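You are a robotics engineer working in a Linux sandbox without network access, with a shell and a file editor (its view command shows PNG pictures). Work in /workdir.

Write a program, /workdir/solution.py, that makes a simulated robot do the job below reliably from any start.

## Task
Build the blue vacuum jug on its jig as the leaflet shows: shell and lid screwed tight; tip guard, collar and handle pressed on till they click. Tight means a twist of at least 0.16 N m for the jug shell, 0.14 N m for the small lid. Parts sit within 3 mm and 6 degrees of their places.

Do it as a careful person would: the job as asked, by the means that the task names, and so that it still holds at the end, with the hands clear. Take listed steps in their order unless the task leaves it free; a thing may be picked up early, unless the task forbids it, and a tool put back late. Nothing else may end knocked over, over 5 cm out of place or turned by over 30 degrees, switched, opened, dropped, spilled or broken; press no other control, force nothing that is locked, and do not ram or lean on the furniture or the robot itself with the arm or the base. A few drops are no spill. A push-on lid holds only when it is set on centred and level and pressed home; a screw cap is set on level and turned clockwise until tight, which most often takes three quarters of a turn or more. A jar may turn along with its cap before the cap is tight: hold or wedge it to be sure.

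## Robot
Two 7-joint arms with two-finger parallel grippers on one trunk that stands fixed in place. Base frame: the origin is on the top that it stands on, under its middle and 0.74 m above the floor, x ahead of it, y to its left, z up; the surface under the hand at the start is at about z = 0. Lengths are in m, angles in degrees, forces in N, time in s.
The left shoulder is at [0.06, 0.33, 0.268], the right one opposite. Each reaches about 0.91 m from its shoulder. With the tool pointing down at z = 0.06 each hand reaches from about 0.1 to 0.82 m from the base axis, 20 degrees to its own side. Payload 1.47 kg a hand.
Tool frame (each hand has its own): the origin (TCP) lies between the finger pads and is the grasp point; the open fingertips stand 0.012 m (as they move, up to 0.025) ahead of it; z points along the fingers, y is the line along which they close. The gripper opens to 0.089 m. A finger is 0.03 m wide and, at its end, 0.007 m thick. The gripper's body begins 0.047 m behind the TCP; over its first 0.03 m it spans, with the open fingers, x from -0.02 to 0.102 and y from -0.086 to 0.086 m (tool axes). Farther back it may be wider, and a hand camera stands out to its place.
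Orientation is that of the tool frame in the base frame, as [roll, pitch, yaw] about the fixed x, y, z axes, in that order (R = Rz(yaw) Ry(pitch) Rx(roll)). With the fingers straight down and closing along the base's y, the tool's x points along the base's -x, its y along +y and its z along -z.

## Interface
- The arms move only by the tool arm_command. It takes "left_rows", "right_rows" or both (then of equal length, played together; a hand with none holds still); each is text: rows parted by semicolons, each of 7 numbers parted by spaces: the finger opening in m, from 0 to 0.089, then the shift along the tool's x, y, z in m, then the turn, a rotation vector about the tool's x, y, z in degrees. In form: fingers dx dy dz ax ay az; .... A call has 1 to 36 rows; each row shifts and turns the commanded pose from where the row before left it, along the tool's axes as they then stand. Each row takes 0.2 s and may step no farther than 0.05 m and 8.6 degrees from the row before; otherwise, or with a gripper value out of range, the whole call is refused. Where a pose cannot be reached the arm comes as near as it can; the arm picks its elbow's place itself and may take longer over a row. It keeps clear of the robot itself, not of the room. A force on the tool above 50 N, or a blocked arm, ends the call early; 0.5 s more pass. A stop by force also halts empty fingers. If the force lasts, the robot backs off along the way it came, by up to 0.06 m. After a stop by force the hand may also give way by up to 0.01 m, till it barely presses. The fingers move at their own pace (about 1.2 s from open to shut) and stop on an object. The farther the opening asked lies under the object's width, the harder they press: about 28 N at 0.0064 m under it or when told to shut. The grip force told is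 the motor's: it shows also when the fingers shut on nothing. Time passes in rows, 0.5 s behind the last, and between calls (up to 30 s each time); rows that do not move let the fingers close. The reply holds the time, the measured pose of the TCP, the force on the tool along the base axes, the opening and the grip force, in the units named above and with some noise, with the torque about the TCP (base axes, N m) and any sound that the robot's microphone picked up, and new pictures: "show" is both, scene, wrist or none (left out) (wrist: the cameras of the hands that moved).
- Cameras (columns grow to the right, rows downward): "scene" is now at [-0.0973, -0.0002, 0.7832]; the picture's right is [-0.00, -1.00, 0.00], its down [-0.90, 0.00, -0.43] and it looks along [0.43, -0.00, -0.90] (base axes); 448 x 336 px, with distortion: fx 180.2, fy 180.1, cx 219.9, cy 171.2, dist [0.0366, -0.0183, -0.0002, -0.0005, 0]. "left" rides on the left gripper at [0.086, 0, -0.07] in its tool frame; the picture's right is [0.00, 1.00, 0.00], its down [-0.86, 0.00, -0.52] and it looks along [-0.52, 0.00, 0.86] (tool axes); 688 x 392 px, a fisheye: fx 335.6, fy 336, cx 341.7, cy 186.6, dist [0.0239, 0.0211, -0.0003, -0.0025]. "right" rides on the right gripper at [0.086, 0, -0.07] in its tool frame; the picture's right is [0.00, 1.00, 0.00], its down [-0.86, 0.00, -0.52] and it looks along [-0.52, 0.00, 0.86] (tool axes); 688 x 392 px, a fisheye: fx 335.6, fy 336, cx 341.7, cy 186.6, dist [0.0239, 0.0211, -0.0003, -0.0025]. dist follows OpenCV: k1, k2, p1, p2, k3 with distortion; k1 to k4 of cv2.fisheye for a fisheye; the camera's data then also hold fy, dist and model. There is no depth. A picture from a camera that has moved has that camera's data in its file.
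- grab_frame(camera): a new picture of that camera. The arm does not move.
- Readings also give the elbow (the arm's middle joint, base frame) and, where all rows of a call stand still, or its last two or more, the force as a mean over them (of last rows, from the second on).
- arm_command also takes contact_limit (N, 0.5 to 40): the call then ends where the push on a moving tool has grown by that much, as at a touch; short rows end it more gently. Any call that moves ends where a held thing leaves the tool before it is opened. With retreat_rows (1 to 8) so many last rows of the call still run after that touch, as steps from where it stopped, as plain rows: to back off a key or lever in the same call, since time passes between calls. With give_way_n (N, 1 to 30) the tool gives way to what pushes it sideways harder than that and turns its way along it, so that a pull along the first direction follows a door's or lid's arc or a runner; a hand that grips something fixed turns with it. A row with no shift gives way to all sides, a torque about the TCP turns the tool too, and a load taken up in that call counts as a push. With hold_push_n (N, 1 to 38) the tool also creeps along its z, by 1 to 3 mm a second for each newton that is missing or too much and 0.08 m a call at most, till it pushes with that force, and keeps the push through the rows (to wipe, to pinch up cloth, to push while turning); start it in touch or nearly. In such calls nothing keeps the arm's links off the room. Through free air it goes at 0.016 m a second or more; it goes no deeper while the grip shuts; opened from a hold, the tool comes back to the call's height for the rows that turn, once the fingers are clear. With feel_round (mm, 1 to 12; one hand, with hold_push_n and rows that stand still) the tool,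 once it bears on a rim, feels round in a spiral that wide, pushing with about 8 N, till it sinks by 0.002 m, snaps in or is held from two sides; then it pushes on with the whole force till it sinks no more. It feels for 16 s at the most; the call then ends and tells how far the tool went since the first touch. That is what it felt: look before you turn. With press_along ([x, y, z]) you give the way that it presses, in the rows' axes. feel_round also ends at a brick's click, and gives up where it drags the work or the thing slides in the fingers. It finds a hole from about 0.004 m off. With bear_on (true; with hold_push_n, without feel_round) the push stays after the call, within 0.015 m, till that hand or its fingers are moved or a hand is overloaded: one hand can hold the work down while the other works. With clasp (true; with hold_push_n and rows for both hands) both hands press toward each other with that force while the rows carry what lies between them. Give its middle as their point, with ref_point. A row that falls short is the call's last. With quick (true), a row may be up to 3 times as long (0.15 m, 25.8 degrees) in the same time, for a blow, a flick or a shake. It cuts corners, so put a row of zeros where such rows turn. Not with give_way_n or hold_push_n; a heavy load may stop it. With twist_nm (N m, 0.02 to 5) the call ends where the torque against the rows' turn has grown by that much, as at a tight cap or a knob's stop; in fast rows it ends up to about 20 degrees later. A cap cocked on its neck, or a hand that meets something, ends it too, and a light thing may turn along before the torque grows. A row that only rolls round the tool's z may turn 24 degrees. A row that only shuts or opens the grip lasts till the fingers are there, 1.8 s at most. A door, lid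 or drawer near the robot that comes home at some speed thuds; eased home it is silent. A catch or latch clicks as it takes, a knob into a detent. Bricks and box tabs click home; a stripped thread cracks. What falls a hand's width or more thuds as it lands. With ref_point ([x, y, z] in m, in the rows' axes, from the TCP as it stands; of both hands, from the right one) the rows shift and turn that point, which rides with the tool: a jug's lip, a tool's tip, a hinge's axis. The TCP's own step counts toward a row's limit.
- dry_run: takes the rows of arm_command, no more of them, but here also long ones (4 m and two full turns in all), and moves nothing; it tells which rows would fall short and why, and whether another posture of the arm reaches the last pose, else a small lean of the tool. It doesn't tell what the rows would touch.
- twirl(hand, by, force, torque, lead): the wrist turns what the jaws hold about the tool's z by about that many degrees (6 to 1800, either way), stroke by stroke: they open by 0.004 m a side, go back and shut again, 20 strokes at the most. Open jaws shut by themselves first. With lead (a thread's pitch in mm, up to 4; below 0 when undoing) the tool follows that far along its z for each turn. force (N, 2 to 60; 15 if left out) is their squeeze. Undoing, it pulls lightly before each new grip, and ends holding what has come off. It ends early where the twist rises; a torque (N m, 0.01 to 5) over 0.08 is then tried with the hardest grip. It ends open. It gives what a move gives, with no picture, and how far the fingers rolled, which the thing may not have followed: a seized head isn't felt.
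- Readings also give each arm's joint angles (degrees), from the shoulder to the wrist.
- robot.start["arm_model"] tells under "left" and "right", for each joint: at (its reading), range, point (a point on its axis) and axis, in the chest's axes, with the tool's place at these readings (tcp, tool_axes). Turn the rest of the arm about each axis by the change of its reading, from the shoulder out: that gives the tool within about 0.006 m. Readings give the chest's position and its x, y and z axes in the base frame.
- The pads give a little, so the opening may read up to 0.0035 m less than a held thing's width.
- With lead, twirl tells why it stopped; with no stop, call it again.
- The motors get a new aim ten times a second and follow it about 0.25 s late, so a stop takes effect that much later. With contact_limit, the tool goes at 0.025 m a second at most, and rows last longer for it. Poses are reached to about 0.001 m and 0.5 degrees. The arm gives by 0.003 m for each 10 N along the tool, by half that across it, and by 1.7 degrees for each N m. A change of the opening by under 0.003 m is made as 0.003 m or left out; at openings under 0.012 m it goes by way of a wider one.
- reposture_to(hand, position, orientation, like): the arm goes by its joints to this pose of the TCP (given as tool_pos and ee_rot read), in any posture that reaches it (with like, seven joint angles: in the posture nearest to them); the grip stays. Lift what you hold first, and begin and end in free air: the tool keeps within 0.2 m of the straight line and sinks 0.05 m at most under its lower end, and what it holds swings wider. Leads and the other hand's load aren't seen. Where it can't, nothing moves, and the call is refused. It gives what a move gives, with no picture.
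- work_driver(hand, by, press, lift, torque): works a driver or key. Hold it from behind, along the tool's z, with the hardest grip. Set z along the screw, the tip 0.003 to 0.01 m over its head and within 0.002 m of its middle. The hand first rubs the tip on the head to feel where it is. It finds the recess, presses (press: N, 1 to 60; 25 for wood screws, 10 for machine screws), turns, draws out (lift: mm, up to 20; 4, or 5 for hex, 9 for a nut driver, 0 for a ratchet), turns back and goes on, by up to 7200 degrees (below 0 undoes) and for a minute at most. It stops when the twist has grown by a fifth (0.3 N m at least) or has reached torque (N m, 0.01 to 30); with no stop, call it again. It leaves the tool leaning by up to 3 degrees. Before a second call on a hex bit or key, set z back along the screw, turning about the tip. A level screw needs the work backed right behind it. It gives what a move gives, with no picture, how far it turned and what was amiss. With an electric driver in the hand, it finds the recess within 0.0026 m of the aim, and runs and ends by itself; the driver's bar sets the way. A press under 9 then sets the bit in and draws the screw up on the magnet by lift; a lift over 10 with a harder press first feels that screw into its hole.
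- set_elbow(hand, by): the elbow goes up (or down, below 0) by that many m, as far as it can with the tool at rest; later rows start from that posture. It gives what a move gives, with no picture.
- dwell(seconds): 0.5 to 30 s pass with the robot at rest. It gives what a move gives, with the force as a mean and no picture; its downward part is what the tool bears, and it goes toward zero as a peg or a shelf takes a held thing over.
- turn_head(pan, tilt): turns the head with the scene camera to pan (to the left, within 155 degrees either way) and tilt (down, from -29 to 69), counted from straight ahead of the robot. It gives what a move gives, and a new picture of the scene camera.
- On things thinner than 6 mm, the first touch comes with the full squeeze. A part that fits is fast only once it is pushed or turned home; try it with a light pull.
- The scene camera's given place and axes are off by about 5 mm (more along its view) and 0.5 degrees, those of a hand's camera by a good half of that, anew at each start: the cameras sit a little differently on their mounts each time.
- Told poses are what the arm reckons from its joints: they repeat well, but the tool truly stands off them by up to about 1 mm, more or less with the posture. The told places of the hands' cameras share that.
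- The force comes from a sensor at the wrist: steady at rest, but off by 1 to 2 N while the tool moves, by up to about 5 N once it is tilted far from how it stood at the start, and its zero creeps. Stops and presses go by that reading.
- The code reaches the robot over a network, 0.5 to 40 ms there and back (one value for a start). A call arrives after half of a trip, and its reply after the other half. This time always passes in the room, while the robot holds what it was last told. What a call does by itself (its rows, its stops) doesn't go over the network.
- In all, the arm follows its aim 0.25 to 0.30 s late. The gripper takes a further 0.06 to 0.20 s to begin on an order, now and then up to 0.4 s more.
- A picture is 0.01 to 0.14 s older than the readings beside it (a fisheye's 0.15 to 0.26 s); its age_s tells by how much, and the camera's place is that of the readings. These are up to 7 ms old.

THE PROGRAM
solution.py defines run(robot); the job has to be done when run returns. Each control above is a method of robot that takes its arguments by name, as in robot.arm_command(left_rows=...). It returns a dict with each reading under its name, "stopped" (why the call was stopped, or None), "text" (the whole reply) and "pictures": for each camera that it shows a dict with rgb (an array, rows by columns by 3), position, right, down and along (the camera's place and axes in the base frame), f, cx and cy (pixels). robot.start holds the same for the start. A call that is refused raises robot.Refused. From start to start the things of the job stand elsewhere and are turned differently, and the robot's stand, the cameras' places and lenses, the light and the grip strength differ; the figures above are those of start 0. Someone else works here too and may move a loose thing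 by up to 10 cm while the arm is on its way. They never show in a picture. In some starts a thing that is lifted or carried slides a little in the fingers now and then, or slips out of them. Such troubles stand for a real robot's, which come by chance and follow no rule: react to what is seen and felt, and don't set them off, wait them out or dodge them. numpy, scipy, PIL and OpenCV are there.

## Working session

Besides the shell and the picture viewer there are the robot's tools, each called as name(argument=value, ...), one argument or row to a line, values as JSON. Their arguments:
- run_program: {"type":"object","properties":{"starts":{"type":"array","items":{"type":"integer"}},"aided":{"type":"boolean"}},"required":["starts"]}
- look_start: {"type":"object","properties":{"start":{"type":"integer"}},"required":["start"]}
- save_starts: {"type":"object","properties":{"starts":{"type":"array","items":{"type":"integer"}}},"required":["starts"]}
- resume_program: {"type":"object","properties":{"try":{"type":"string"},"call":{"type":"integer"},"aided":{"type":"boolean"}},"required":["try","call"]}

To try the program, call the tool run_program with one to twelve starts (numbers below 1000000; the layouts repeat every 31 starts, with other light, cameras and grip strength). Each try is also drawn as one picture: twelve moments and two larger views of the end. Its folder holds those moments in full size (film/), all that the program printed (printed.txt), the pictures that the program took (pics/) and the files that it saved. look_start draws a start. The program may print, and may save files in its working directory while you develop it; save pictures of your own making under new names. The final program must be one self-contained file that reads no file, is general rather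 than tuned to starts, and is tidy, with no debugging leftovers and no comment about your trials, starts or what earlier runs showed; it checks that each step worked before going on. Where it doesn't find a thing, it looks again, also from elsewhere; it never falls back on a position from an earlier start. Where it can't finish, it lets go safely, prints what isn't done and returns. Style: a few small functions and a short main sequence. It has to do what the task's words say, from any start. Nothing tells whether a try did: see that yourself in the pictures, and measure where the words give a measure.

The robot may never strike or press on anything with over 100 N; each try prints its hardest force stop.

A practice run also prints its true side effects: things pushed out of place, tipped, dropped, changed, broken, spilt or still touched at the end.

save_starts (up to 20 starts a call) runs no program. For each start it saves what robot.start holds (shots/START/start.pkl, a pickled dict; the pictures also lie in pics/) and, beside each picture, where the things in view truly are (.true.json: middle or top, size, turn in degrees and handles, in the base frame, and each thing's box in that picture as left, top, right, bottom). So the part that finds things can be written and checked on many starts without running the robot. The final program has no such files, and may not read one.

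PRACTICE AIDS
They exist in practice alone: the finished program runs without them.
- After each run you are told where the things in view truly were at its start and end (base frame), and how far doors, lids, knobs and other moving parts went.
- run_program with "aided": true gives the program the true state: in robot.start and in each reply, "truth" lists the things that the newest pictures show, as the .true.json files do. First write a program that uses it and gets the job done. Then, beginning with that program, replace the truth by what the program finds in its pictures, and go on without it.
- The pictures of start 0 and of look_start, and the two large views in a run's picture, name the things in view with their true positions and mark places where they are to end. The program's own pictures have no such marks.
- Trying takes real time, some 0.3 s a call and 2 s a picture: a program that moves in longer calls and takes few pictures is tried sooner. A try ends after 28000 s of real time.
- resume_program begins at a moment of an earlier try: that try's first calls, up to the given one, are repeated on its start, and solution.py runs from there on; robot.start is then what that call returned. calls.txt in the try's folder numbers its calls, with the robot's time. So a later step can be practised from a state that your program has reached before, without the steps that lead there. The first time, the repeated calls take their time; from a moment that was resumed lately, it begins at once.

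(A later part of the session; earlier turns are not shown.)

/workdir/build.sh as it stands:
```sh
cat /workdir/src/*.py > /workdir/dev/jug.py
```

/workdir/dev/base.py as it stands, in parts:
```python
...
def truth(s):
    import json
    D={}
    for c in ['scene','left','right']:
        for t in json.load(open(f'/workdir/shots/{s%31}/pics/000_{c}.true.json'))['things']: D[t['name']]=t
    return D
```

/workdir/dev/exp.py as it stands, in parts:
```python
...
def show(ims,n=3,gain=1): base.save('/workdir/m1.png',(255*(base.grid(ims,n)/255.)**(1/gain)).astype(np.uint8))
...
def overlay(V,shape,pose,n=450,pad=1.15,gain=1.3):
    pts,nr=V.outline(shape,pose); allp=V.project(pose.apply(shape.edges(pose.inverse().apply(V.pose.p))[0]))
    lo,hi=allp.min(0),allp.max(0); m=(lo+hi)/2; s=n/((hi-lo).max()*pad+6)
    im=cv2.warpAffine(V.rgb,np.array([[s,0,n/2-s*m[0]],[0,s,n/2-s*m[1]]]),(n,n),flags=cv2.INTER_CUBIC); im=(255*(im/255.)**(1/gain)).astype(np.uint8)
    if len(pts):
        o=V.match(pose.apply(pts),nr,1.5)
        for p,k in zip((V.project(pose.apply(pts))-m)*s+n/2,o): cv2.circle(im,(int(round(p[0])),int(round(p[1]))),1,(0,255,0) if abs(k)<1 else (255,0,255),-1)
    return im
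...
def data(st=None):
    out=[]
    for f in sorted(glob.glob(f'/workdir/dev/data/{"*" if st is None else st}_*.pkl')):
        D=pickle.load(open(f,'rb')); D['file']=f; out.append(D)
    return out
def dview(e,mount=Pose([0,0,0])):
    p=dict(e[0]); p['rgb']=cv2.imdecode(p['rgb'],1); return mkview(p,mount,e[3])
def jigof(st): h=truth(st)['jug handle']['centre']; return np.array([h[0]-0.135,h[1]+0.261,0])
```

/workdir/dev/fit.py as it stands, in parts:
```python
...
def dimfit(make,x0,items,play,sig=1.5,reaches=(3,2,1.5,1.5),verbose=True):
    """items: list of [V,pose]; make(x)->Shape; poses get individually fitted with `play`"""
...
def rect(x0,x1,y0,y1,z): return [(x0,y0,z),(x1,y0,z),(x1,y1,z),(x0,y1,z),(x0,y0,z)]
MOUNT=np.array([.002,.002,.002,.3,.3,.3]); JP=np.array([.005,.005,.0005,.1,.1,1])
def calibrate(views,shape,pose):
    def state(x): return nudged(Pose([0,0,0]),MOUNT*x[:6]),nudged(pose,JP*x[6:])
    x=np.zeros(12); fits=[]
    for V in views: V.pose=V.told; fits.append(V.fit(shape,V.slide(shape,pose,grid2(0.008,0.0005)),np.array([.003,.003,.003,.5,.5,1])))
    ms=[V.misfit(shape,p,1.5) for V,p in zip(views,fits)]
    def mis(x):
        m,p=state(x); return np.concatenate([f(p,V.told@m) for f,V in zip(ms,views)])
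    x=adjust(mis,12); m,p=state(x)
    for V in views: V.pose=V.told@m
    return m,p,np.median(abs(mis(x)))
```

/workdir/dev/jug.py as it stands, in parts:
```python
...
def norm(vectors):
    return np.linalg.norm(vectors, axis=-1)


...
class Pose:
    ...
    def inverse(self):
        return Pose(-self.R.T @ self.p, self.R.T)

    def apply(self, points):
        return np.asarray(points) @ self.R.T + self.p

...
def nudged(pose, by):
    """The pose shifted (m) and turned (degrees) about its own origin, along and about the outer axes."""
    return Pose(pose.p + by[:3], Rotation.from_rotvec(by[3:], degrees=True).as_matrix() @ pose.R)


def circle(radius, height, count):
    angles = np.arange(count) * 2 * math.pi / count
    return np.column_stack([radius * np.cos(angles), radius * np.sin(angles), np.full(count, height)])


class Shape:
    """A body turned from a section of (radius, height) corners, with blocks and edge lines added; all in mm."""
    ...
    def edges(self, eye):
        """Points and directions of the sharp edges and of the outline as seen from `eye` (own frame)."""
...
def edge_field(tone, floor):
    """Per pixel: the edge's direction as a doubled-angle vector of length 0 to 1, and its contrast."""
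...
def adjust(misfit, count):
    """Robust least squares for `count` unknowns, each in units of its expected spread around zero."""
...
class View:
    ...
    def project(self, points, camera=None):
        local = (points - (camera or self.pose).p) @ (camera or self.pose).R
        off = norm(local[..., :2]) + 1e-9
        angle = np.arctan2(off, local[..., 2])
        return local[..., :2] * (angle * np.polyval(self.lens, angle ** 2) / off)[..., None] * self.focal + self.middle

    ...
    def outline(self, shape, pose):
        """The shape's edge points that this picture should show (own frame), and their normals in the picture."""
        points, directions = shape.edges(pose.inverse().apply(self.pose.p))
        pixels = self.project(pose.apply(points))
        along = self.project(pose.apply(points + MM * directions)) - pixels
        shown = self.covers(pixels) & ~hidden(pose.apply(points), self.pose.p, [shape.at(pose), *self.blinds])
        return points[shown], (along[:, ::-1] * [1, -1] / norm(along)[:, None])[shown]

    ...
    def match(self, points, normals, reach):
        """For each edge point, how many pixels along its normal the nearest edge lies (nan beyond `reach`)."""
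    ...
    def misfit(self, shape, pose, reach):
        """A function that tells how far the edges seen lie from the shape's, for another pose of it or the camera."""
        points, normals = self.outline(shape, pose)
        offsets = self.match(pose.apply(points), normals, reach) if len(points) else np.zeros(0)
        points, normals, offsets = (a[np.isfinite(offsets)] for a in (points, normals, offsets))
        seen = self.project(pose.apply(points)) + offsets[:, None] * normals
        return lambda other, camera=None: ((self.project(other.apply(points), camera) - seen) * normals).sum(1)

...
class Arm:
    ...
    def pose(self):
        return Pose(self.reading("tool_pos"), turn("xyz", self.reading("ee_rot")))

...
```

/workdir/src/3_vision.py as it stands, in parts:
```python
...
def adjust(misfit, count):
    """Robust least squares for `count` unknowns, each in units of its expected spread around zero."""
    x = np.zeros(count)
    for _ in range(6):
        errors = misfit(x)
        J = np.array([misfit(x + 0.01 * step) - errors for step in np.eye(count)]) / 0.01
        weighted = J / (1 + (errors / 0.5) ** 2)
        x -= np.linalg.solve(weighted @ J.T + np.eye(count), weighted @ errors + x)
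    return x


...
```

View /workdir/m1.png

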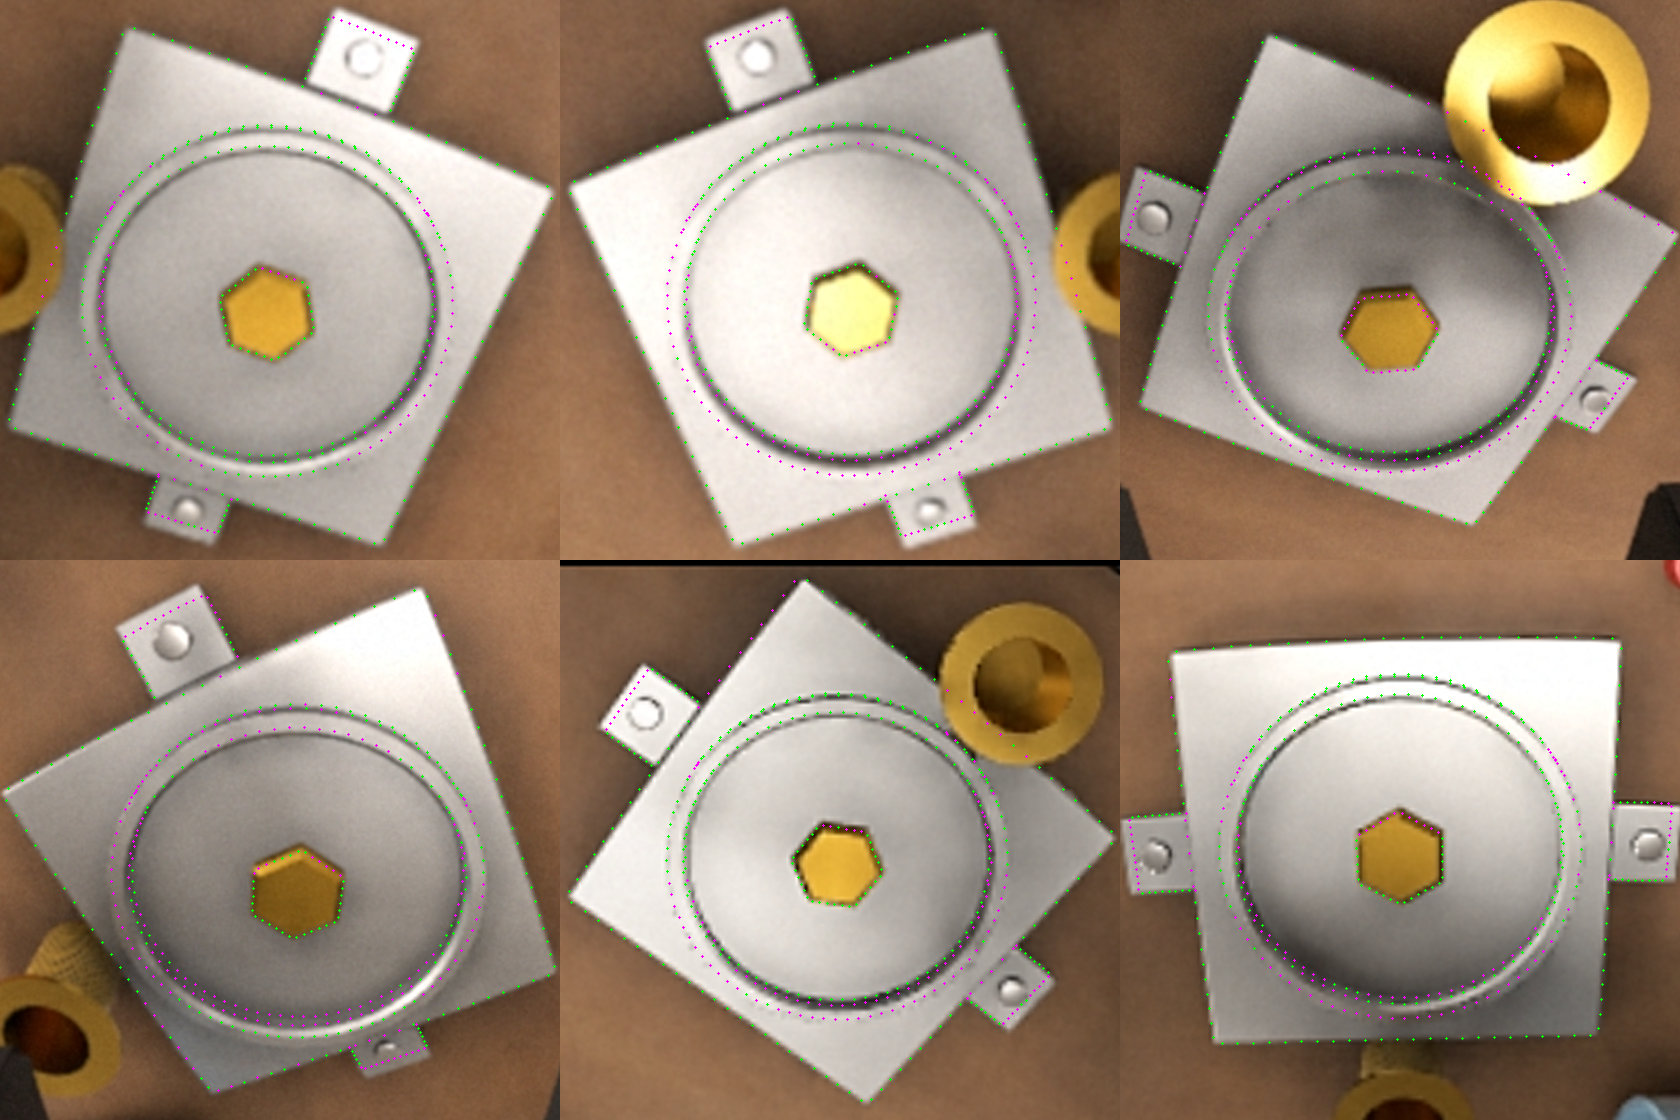

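```bash
cd /workdir/dev && python3 - <<'E'
import re
s=open('fit.py').read()
s=s.replace("""    x=adjust(mis,12); m,p=state(x)
    for V in views: V.pose=V.told@m
""","""    for reach in (3,2,1.5):
        x=adjust(mis,12); m,p=state(x)
        for V in views: V.pose=V.told@m
        ms=[V.misfit(shape,p,reach) for V in views]
""")
open('fit.py','w').write(s)
E
cat > t1.py <<'E'
from fit import *
def jig(h=60,zt=12,lw=12,le=78,lz=3):
    return Shape(blocks=[[(-h,h),(-h,h),(0,zt)]],
      lines=[rect(-h,h,-h,h,zt)]+[[(-lw,s*60,lz),(-lw,s*le,lz),(lw,s*le,lz),(lw,s*60,lz)] for s in(1,-1)])
x=dict(h=60,lw=12,le=81,lz=2,zt=12)
for it in range(2):
  items=[]
  for D in data():
    for side in('left','right'):
        vs=[dview(D[('jig',side,k)]) for k in range(4)]
        m,p,mad=calibrate(vs,jig(**x),Pose(jigof(D['start'])))
        print(D['start'],side,m.p*1000,Rotation.from_matrix(m.R).as_rotvec(degrees=True),(p.p-jigof(D['start']))*1000,Rotation.from_matrix(p.R).as_rotvec(degrees=True),mad.round(2))
        items+=[[V,p] for V in vs]
  x=dimfit(jig,x,items,np.zeros(6))
show([overlay(V,jig(**x),p,560,1.0,1) for V,p in items[:6]])
E
time python3 t1.py
```

```text
18 left [ 2.4495 -2.4945 -1.959 ] [ 0.0095 -0.3335 -0.3121] [ 0.2145 -0.083  -0.032 ] [ 0.0725 -0.0482 -0.0401] 0.33
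18 right [ 2.0505  2.3399 -2.2853] [-0.0136  0.1729  0.0141] [ 0.2208  1.0314 -0.2018] [-0.0399 -0.0039 -0.0576] 0.57
30 left [ 3.7351 -2.5587 -6.6477] [-0.4843 -0.1854 -0.2298] [-0.2663 -0.4272 -0.2725] [0.0015 0.0037 0.118 ] 0.57
30 right [ 0.1074  1.576  -0.7258] [-0.4319 -0.3189 -0.217 ] [-0.0239 -0.3323 -0.087 ] [ 0.0295 -0.0851 -0.111 ] 0.36
4 left [-0.1143  0.7768 -2.7848] [-0.1512  0.09    0.0581] [-0.5182  0.3    -0.1826] [ 0.0642  0.0187 -0.0059] 0.45
4 right [-3.1543  0.1641  2.497 ] [-0.5228  0.2754  0.2873] [-0.4751  0.4365  0.1116] [ 0.0014 -0.0952 -0.1347] 0.43
{'h': 59.96, 'lw': 11.98, 'le': 81.81, 'lz': 2.83, 'zt': 11.63} sd [0.02 0.03 0.07 0.08 0.06] mad 0.42
18 left [ 2.2258 -2.2157 -1.1771] [ 0.1256 -0.3049 -0.2831] [0.2809 0.0103 0.0011] [ 0.1044 -0.0539 -0.0502] 0.31
18 right [ 2.8074  1.3686 -2.7741] [-0.2651  0.1325 -0.0333] [ 0.2751  0.679  -0.1988] [-0.0245  0.0232  0.0534] 0.33
30 left [ 1.8441 -2.819  -7.7575] [-0.4996  0.0945  0.0111] [ 0.1404 -0.5931 -0.318 ] [ 0.0095 -0.012   0.0213] 0.31
30 right [ 0.4699  1.8111 -0.1295] [-0.3646 -0.3682 -0.2658] [ 0.1001 -0.3466 -0.0581] [ 0.0125 -0.1123 -0.0551] 0.38
4 left [-1.6361  0.5638 -3.1802] [-0.1777  0.3301  0.245 ] [-0.3755  0.493  -0.2056] [ 0.0237  0.0153 -0.126 ] 0.37
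4 right [-2.6615  0.3618  2.8257] [-0.4109  0.1666  0.2242] [-0.3701  0.2989  0.1174] [ 0.04   -0.1037  0.0466] 0.49
{'h': 59.88, 'lw': 11.93, 'le': 82.23, 'lz': 3.24, 'zt': 11.49} sd [0.02 0.03 0.05 0.07 0.05] mad 0.31
real	0m10.426s
user	0m10.113s
sys	0m0.360s
```

```bash
cd /workdir/dev && cat >> fit.py <<'E'
def resid(V,shape,pose,n=420,pad=1.1,mag=12,reach=3):
    pts,nr=V.outline(shape,pose); allp=V.project(pose.apply(shape.edges(pose.inverse().apply(V.pose.p))[0]))
    lo,hi=allp.min(0),allp.max(0); m=(lo+hi)/2; s=n/((hi-lo).max()*pad+6)
    im=cv2.warpAffine(V.rgb,np.array([[s,0,n/2-s*m[0]],[0,s,n/2-s*m[1]]]),(n,n),flags=cv2.INTER_CUBIC)
    o=V.match(pose.apply(pts),nr,reach)
    for p,k,d in zip((V.project(pose.apply(pts))-m)*s+n/2,o,nr):
        if np.isfinite(k): cv2.line(im,tuple(int(v) for v in p),tuple(int(v) for v in p+mag*k*d),(0,255,0),1)
        cv2.circle(im,tuple(int(v) for v in p),1,(255,0,255),-1)
    return im
E
cat > t2.py <<'E'
from fit import *
def jig(h=60,zt=12,lw=12,le=82.5,lz=3):
    return Shape(blocks=[[(-h,h),(-h,h),(0,zt)]],
      lines=[rect(-h,h,-h,h,zt)]+[[(-lw,s*60,lz),(-lw,s*le,lz),(lw,s*le,lz),(lw,s*60,lz)] for s in(1,-1)])
ims=[]
for st,side in((30,'left'),(4,'right'),(18,'left')):
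    D=data(st)[0]
    vs=[dview(D[('jig',side,k)]) for k in range(4)]
    m,p,mad=calibrate(vs,jig(),Pose(jigof(D['start']))); print(m.p,mad)
    ims+=[resid(V,jig(),p) for V in vs]
show(ims,4)
E
python3 t2.py
```

```text
[ 0.0019 -0.0027 -0.0084] 0.2608195096254392
[-0.0028  0.0005  0.0024] 0.48345683328807665
[ 0.0021 -0.0022 -0.002 ] 0.27773424983025197
```

View /workdir/m1.png

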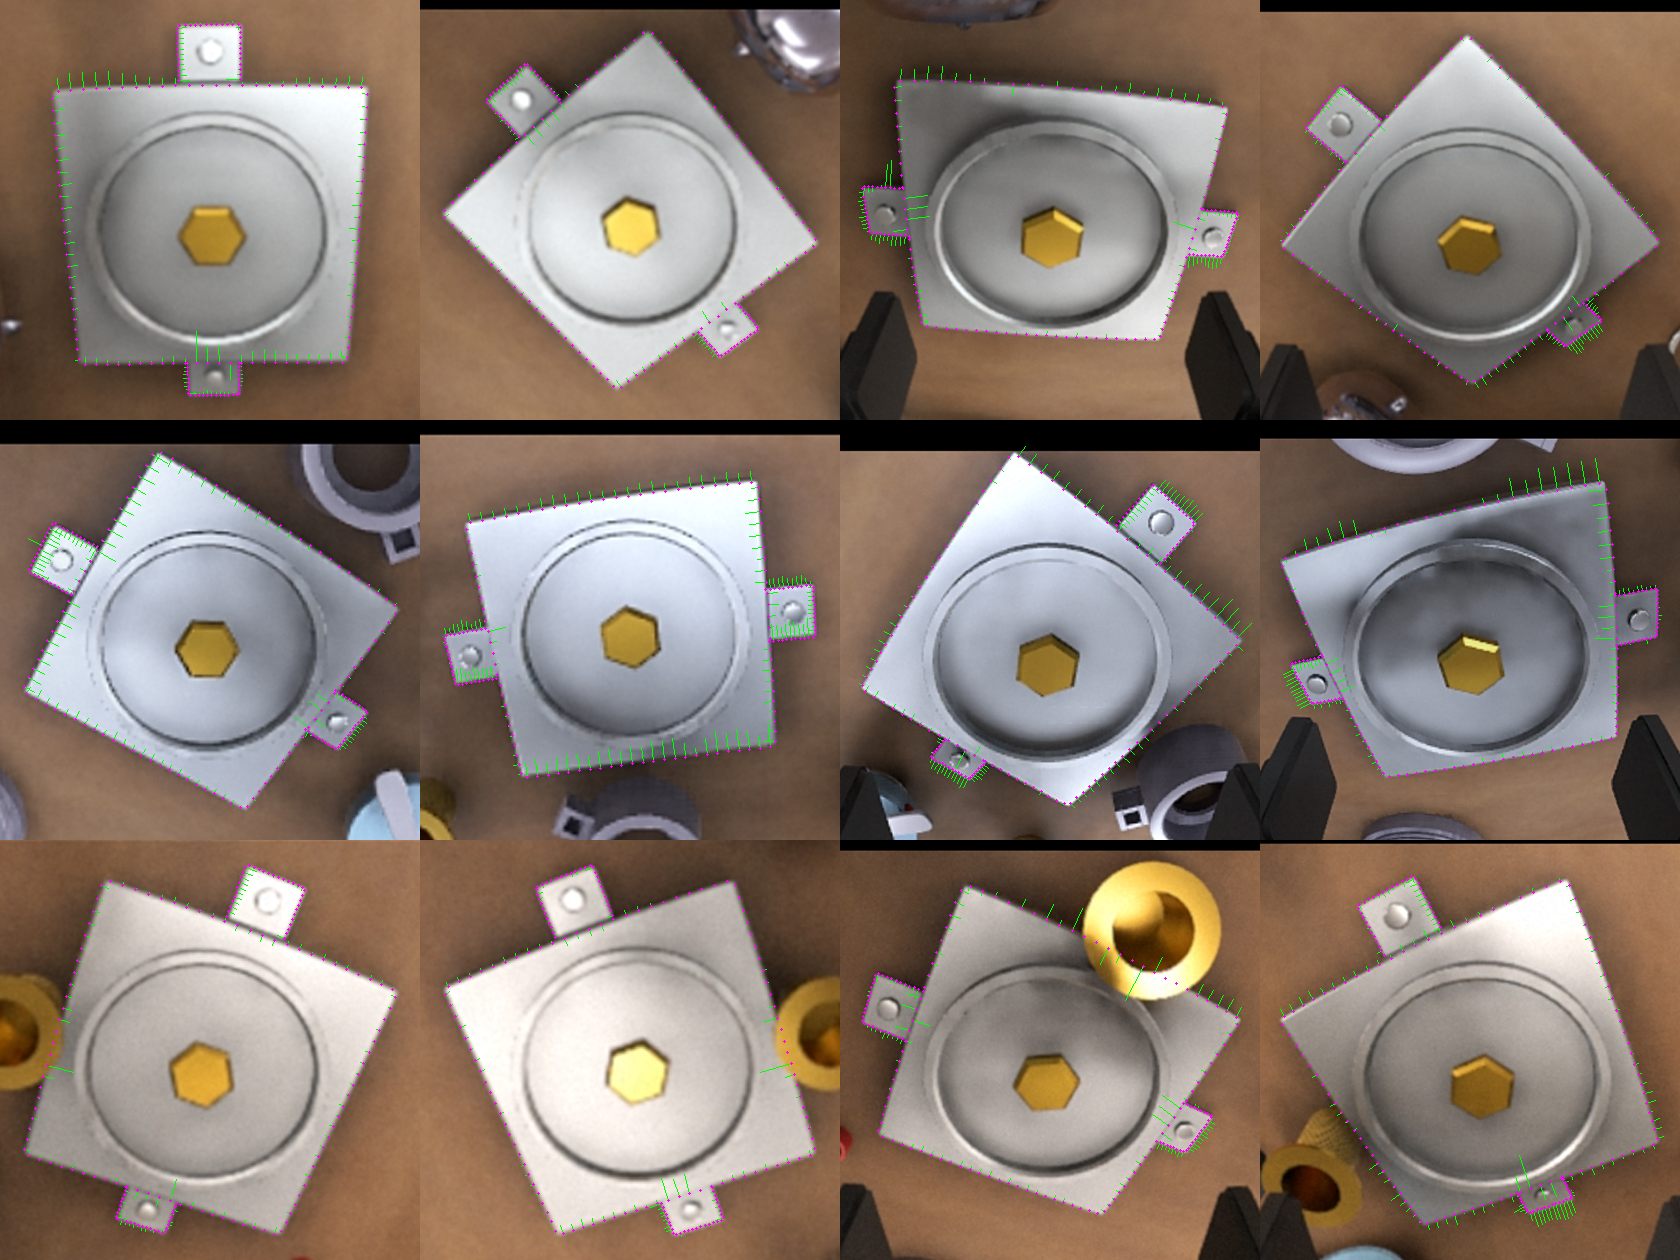

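```bash
cd /workdir && python3 - <<'E'
s=open('src/3_vision.py').read()
s=s.replace("""    for _ in range(6):
        errors = misfit(x)
""","""    for scale in (20, 5, 2, 1, 0.5, 0.5, 0.5):
        errors = misfit(x)
""").replace("(errors / 0.5)","(errors / scale)")
open('src/3_vision.py','w').write(s)
E
sh build.sh; cd dev; sed -i 's/MOUNT=np.array(\[.002,.002,.002/MOUNT=np.array([.003,.003,.005/; s/np.array(\[.003,.003,.003,.5,.5,1\])/np.array([.003,.003,.006,.5,.5,1])/' fit.py; python3 t1.py; python3 t2.py
```

```text
18 left [ 2.6256 -2.679  -2.0053] [-0.0316 -0.3761 -0.2896] [ 0.1922 -0.0961  0.0144] [ 0.0887 -0.0462 -0.0683] 0.32
18 right [ 2.9531  1.6317 -3.5197] [-0.262   0.0996 -0.0048] [ 0.3145  0.7342 -0.0573] [ 0.0267  0.005  -0.0738] 0.36
30 left [ 1.9422 -2.621  -8.7532] [-0.5444  0.0851  0.0468] [ 0.142  -0.5627 -0.0326] [0.0146 0.0009 0.0315] 0.3
30 right [ 0.2583  1.7102 -0.864 ] [-0.42   -0.3439 -0.2337] [-0.012  -0.3158 -0.0299] [ 0.0171 -0.0837 -0.1026] 0.38
4 left [-1.3062 -0.0957 -4.2298] [-0.4015  0.2907  0.1894] [-0.4504  0.344  -0.0481] [ 0.0078 -0.001  -0.0482] 0.34
4 right [-3.2877 -0.0281  2.6979] [-0.5712  0.3115  0.2466] [-0.4511  0.4317  0.0088] [-0.0057 -0.0902 -0.0968] 0.39
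{'h': 60.0, 'lw': 11.96, 'le': 82.41, 'lz': 3.2, 'zt': 11.81} sd [0.02 0.03 0.05 0.07 0.05] mad 0.31
18 left [ 2.0341 -2.2094 -1.8193] [ 0.1052 -0.2829 -0.2252] [ 0.3368 -0.0088  0.01  ] [ 0.1164 -0.0462 -0.0972] 0.26
18 right [ 2.9142  1.503  -3.2968] [-0.2827  0.1139  0.0072] [ 0.2786  0.6974 -0.0573] [-0.0286  0.0072  0.0103] 0.3
30 left [ 1.9535 -2.5897 -8.6152] [-0.5151  0.0655  0.0309] [ 0.1449 -0.5222 -0.0255] [ 0.0486  0.0064 -0.0045] 0.24
30 right [ 0.5918  2.062  -0.653 ] [-0.3519 -0.4001 -0.2865] [ 0.0725 -0.3783 -0.0298] [ 0.0222 -0.1014 -0.046 ] 0.34
4 left [-1.8551  0.7072 -3.8755] [-0.1876  0.3667  0.2351] [-0.3398  0.4828 -0.0611] [ 0.0027  0.0183 -0.1158] 0.35
4 right [-3.2125  0.1615  2.8904] [-0.5172  0.3104  0.2672] [-0.4291  0.4462 -0.0005] [ 0.0468 -0.0908 -0.0018] 0.41
{'h': 59.97, 'lw': 11.94, 'le': 82.4, 'lz': 3.47, 'zt': 11.72} sd [0.02 0.03 0.04 0.06 0.05] mad 0.29
[ 0.002  -0.0026 -0.0087] 0.2587984502315593
[-0.0033  0.0002  0.0027] 0.3950788751244753
[ 0.0021 -0.0022 -0.002 ] 0.2743103802204062
```

View /workdir/m1.png

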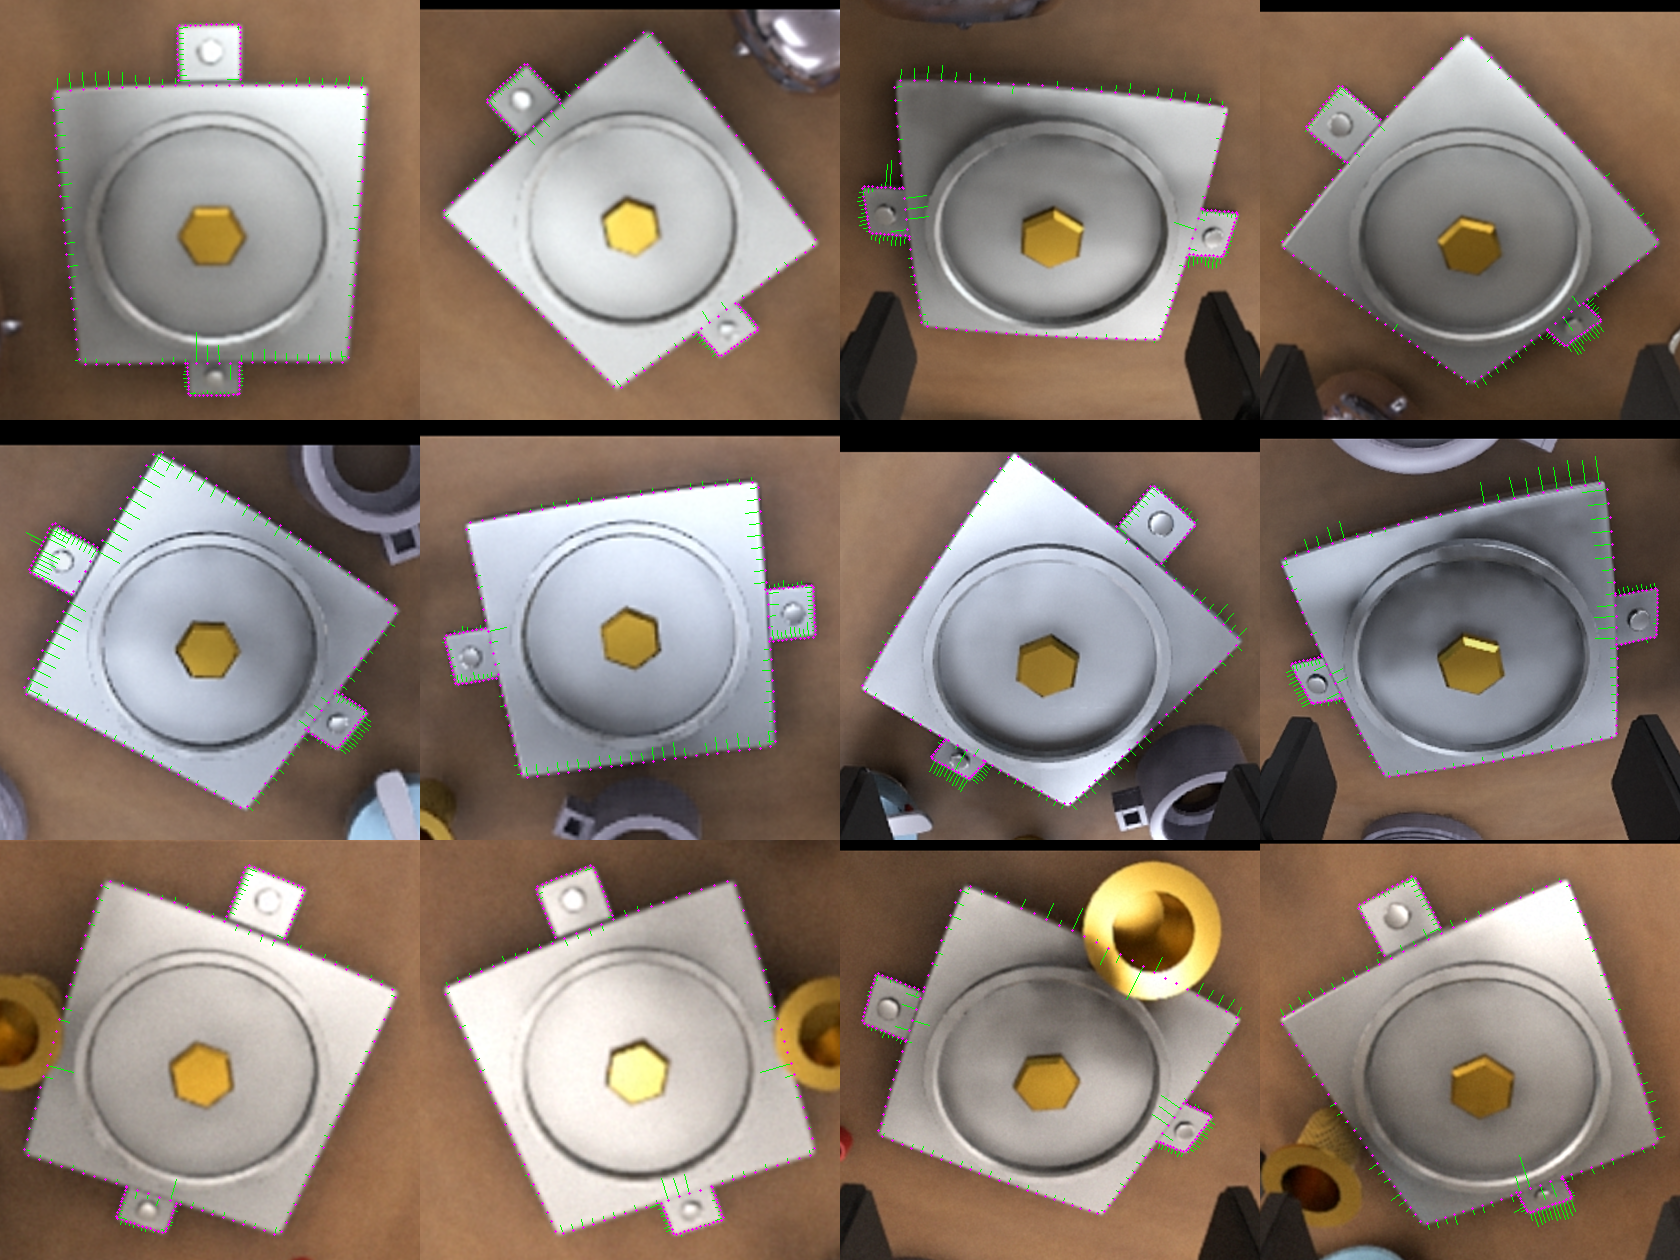

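```bash
cd /workdir/dev && cat > t3.py <<'E'
from fit import *
def jig(h=60,zt=12,lw=12,le=82.5,lz=3):
    return Shape(blocks=[[(-h,h),(-h,h),(0,zt)]],
      lines=[rect(-h,h,-h,h,zt)]+[[(-lw,s*60,lz),(-lw,s*le,lz),(lw,s*le,lz),(lw,s*60,lz)] for s in(1,-1)])
S=jig()
for D in data():
  for side in('left','right'):
    vs=[dview(D[('jig',side,k)]) for k in range(4)]
    m,p,mad=calibrate(vs,S,Pose(jigof(D['start'])))
    out=[]
    for V in vs:
        q=V.fit(S,p,np.array([.003,.003,.006,.1,.1,1])); out.append((round(V.tool.p[2],3),((q.p-p.p)*1000).round(1).tolist(),round(float(np.median(abs(V.misfit(S,q,2)(q)))),2)))
    print(D['start'],side,out)
    f0=vs[0].focal.copy(); c0=vs[0].middle.copy(); l0=list(vs[0].lens)
    for name,sc in(('f',[.02,0,0,0,0]),('f,c',[.02,5,5,0,0]),('f,c,k,asp',[.02,5,5,.02,.01])):
        x=np.zeros(17); sc=np.array(sc)
        def st(x):
            e=x[12:]*sc
            for V in vs: V.focal=f0*(1+e[0])*[1,1+e[4]]; V.middle=c0+e[1:3]; V.lens=l0[:3]+[l0[3]+e[3],1]
            return nudged(Pose([0,0,0]),MOUNT*x[:6]),nudged(Pose(jigof(D['start'])),JP*x[6:12])
        mm,pp=m,p; st(x)
        for reach in(3,2,1.5):
            for V in vs: V.pose=V.told@mm
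            ms=[V.misfit(S,pp,reach) for V in vs]
            def mis(x):
                a,b=st(x); return np.concatenate([f(b,V.told@a) for f,V in zip(ms,vs)])
            x=adjust(mis,17); mm,pp=st(x)
        print('   ',name,(x[12:]*sc),(mm.p*1000).round(1),Rotation.from_matrix(mm.R).as_rotvec(degrees=True).round(2),((pp.p-jigof(D['start']))*1000).round(2),np.median(abs(mis(x))).round(2))
E
python3 t3.py
```

```text
18 left [(np.float64(0.2), [-0.2, 0.0, -0.6], 0.18), (np.float64(0.23), [-0.2, 0.0, -0.5], 0.15), (np.float64(0.105), [-0.0, -0.0, -0.2], 0.27), (np.float64(0.106), [-0.0, -0.0, 0.4], 0.34)]
    f [-0.002  0.     0.     0.     0.   ] [ 2.1 -2.3 -1.6] [ 0.08 -0.3  -0.24] [ 0.31 -0.    0.01] 0.28
    f,c [-0.002   1.6496 -0.4618  0.      0.    ] [ 2.4 -2.3 -1.6] [ 0.15 -0.09 -0.13] [ 0.3  -0.01  0.02] 0.28
    f,c,k,asp [-0.0009  2.0428 -0.0883 -0.0163  0.0024] [ 2.5 -2.4 -1.5] [ 0.07 -0.05 -0.1 ] [0.28 0.   0.02] 0.26
18 right [(np.float64(0.229), [-0.1, -0.4, -1.5], 0.1), (np.float64(0.199), [0.2, -0.3, -0.7], 0.15), (np.float64(0.074), [-0.0, 0.1, 0.0], 0.27), (np.float64(0.104), [-0.1, 0.1, 0.3], 0.31)]
    f [-0.0075  0.      0.      0.      0.    ] [ 2.9  1.1 -2. ] [-0.41  0.12  0.01] [ 0.27  0.63 -0.04] 0.29
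    f,c [-0.0086  0.6237 -2.569   0.      0.    ] [ 3.   0.9 -1.7] [-0.    0.2   0.05] [ 0.26  0.63 -0.03] 0.28
    f,c,k,asp [-0.0088  0.4991 -2.3318 -0.003   0.0008] [ 3.   1.  -1.6] [-0.04  0.19  0.04] [ 0.27  0.63 -0.03] 0.27
30 left [(np.float64(0.2), [-0.0, -0.1, -1.3], 0.29), (np.float64(0.23), [-0.2, -0.2, -0.7], 0.17), (np.float64(0.075), [0.1, 0.0, 0.1], 0.31), (np.float64(0.105), [-0.1, 0.2, 0.2], 0.17)]
    f [-0.006  0.     0.     0.     0.   ] [ 2.  -2.8 -7.5] [-0.59  0.06  0.02] [ 0.15 -0.51 -0.01] 0.25
    f,c [-0.0067 -0.9278 -3.1272  0.      0.    ] [ 1.9 -3.  -7.3] [-0.1  -0.06 -0.03] [ 0.15 -0.53 -0.01] 0.25
    f,c,k,asp [-0.0075 -0.8675 -3.0729 -0.0025  0.0016] [ 1.9 -3.  -7.2] [-0.1  -0.06 -0.03] [ 0.15 -0.52 -0.01] 0.26
30 right [(np.float64(0.199), [-0.3, -0.2, -0.3], 0.15), (np.float64(0.229), [-0.1, 0.0, -1.0], 0.14), (np.float64(0.104), [0.0, 0.0, 0.6], 0.23), (np.float64(0.075), [0.1, 0.2, -0.1], 0.32)]
    f [0.0006 0.     0.     0.     0.    ] [ 0.5  2.  -0.9] [-0.36 -0.39 -0.28] [ 0.04 -0.37 -0.03] 0.32
    f,c [-0.0001  2.8691 -2.5803  0.      0.    ] [ 0.9  1.9 -0.7] [ 0.04 -0.02 -0.08] [ 0.03 -0.37 -0.03] 0.3
    f,c,k,asp [ 0.0004  2.7759 -2.5429 -0.0055 -0.0003] [ 0.8  1.8 -0.6] [ 0.02 -0.03 -0.09] [ 0.02 -0.36 -0.03] 0.31
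4 left [(np.float64(0.23), [-0.1, -0.3, -0.7], 0.17), (np.float64(0.2), [-0.3, 0.0, -0.1], 0.2), (np.float64(0.075), [0.4, -0.0, 0.3], 0.41), (np.float64(0.105), [0.2, 0.3, -0.3], 0.31)]
    f [-0.0029  0.      0.      0.      0.    ] [-1.7  0.6 -3.5] [-0.24  0.35  0.23] [-0.35  0.47 -0.05] 0.35
    f,c [-0.0031 -2.6167 -1.6177  0.      0.    ] [-2.1  0.5 -3.4] [0.01 0.   0.04] [-0.36  0.47 -0.05] 0.35
    f,c,k,asp [-0.0029 -2.6219 -1.6474  0.0009 -0.0003] [-2.1  0.5 -3.5] [0.02 0.   0.04] [-0.36  0.47 -0.05] 0.35
4 right [(np.float64(0.199), [-0.7, -1.3, -1.8], 0.18), (np.float64(0.229), [-0.1, -0.3, -1.6], 0.2), (np.float64(0.105), [0.1, 0.1, 0.4], 0.25), (np.float64(0.074), [0.0, 0.3, -0.0], 0.32)]
    f [0.0033 0.     0.     0.     0.    ] [-3.4  0.2  2.1] [-0.51  0.36  0.29] [-0.44  0.5  -0.  ] 0.39
    f,c [-0.001  -2.3905 -3.5199  0.      0.    ] [-3.9 -0.3  3. ] [-0.04  0.1   0.16] [-0.4   0.54  0.01] 0.36
    f,c,k,asp [-0.0024 -2.5651 -3.43   -0.012   0.0015] [-4.  -0.2  3.6] [-0.05  0.07  0.15] [-0.44  0.44  0.01] 0.35
```

```bash
cd /workdir/dev && cat > t3.py <<'E'
from fit import *
def jig(h=60,zt=12,lw=12,le=82.5,lz=3):
    return Shape(blocks=[[(-h,h),(-h,h),(0,zt)]],
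      lines=[rect(-h,h,-h,h,zt)]+[[(-lw,s*62,lz),(-lw,s*le,lz),(lw,s*le,lz),(lw,s*62,lz)] for s in(1,-1)])
DD=data()
for name,f in (('log15',lambda r:np.log(r+15)),('log80',lambda r:1.6*np.log(r+80)),('lin',lambda r:r/110),('gam',lambda r:(r/128)**2/1.5)):
  x=dict(h=60,lw=12,le=82,lz=3,zt=12)
  for it in range(2):
    items=[];mads=[];dz=[];dxy=[]
    for D in DD:
      for side in('left','right'):
        vs=[dview(D[('jig',side,k)]) for k in range(4)]
        for V in vs: V.field=edge_field(f(V.rgb.astype(np.float32)).astype(np.float32),0.025)
        S=jig(**x); m,p,mad=calibrate(vs,S,Pose(jigof(D['start']))); mads.append(mad); items+=[[V,p] for V in vs]
        if it:
          d=np.array([V.fit(S,p,np.array([.003,.003,.006,.1,.1,1])).p-p.p for V in vs])*1000; dz.append(d[:2,2].mean()-d[2:,2].mean()); dxy+=list(norm(d[:,:2]))
    x=dimfit(jig,x,items,np.zeros(6),verbose=it)
  print(name,np.round(mads,2),np.round(dz,1),np.median(dxy))
E
python3 t3.py
```

```text
{'h': 59.91, 'lw': 11.93, 'le': 82.3, 'lz': 3.61, 'zt': 11.8} sd [0.02 0.03 0.04 0.06 0.05] mad 0.28
log15 [0.23 0.28 0.21 0.32 0.34 0.42] [-0.6 -1.2 -0.9 -0.8 -0.3 -1.7] 0.21033410590865212
{'h': 59.89, 'lw': 11.88, 'le': 82.36, 'lz': 3.57, 'zt': 11.84} sd [0.02 0.03 0.04 0.06 0.05] mad 0.29
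log80 [0.24 0.3  0.23 0.31 0.33 0.41] [-0.8 -1.3 -1.2 -0.9 -0.6 -1.8] 0.2007916005615415
{'h': 59.86, 'lw': 11.8, 'le': 82.41, 'lz': 3.56, 'zt': 11.91} sd [0.02 0.03 0.04 0.07 0.05] mad 0.3
lin [0.27 0.31 0.28 0.3  0.35 0.39] [-1.3 -1.6 -1.7 -1.1 -1.2 -2.1] 0.19240625629463248
{'h': 59.84, 'lw': 11.66, 'le': 82.47, 'lz': 3.56, 'zt': 11.99} sd [0.02 0.03 0.04 0.06 0.05] mad 0.34
gam [0.31 0.31 0.33 0.3  0.4  0.37] [-2.1 -2.  -2.4 -1.6 -2.2 -2.5] 0.2123122729518581
```

```bash
cd /workdir/dev && cat >> fit.py <<'E'
def jigshape(h=60,zt=12,lw=12,le=82.3,lz=3.5):
    return Shape(blocks=[[(-h,h),(-h,h),(0,zt)]],
      lines=[rect(-h,h,-h,h,zt)]+[[(-lw,s*62,lz),(-lw,s*le,lz),(lw,s*le,lz),(lw,s*62,lz)] for s in(1,-1)])
def caldata(st=None):
    out=data(st)
    for D in out:
        if 'mount' not in D:
            D['mount']={}
            for side in('left','right'):
                vs=[dview(D[('jig',side,k)]) for k in range(4) if ('jig',side,k) in D]
                D['mount'][side]=calibrate(vs,jigshape(),Pose(jigof(D['start'])))[0]
            pickle.dump(D,open(D['file'],'wb'))
    return out
def cview(D,k): return dview(D[k],D['mount'][D[k][2]])
def crop(V,c,half,n=330,gain=1.3):
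    m=V.project(np.array(c,float)); s=n/(2*half/norm(V.pose.p-c)*V.focal[0])
    im=cv2.warpAffine(V.rgb,np.array([[s,0,n/2-s*m[0]],[0,s,n/2-s*m[1]]]),(n,n),flags=cv2.INTER_CUBIC); return (255*(im/255.)**(1/gain)).astype(np.uint8)
E
python3 - <<'E'
from fit import *
ims=[]
DD=caldata()
for n in ['small base cap','tip guard','rubber cushion','neck gasket','trim ring','short strainer','spout collar','small lid','jug handle','cup']:
    for D in DD:
        t=truth(D['start']).get(n,dict(centre=jigof(D['start'])+[0.125,0.27,0.015],size=[0.09]*3))
        ims.append(crop(cview(D,('hover',n)),np.array(t['centre']),max(t['size'])*0.68,280))
show(ims,6)
E
```

```text
(no output)
```

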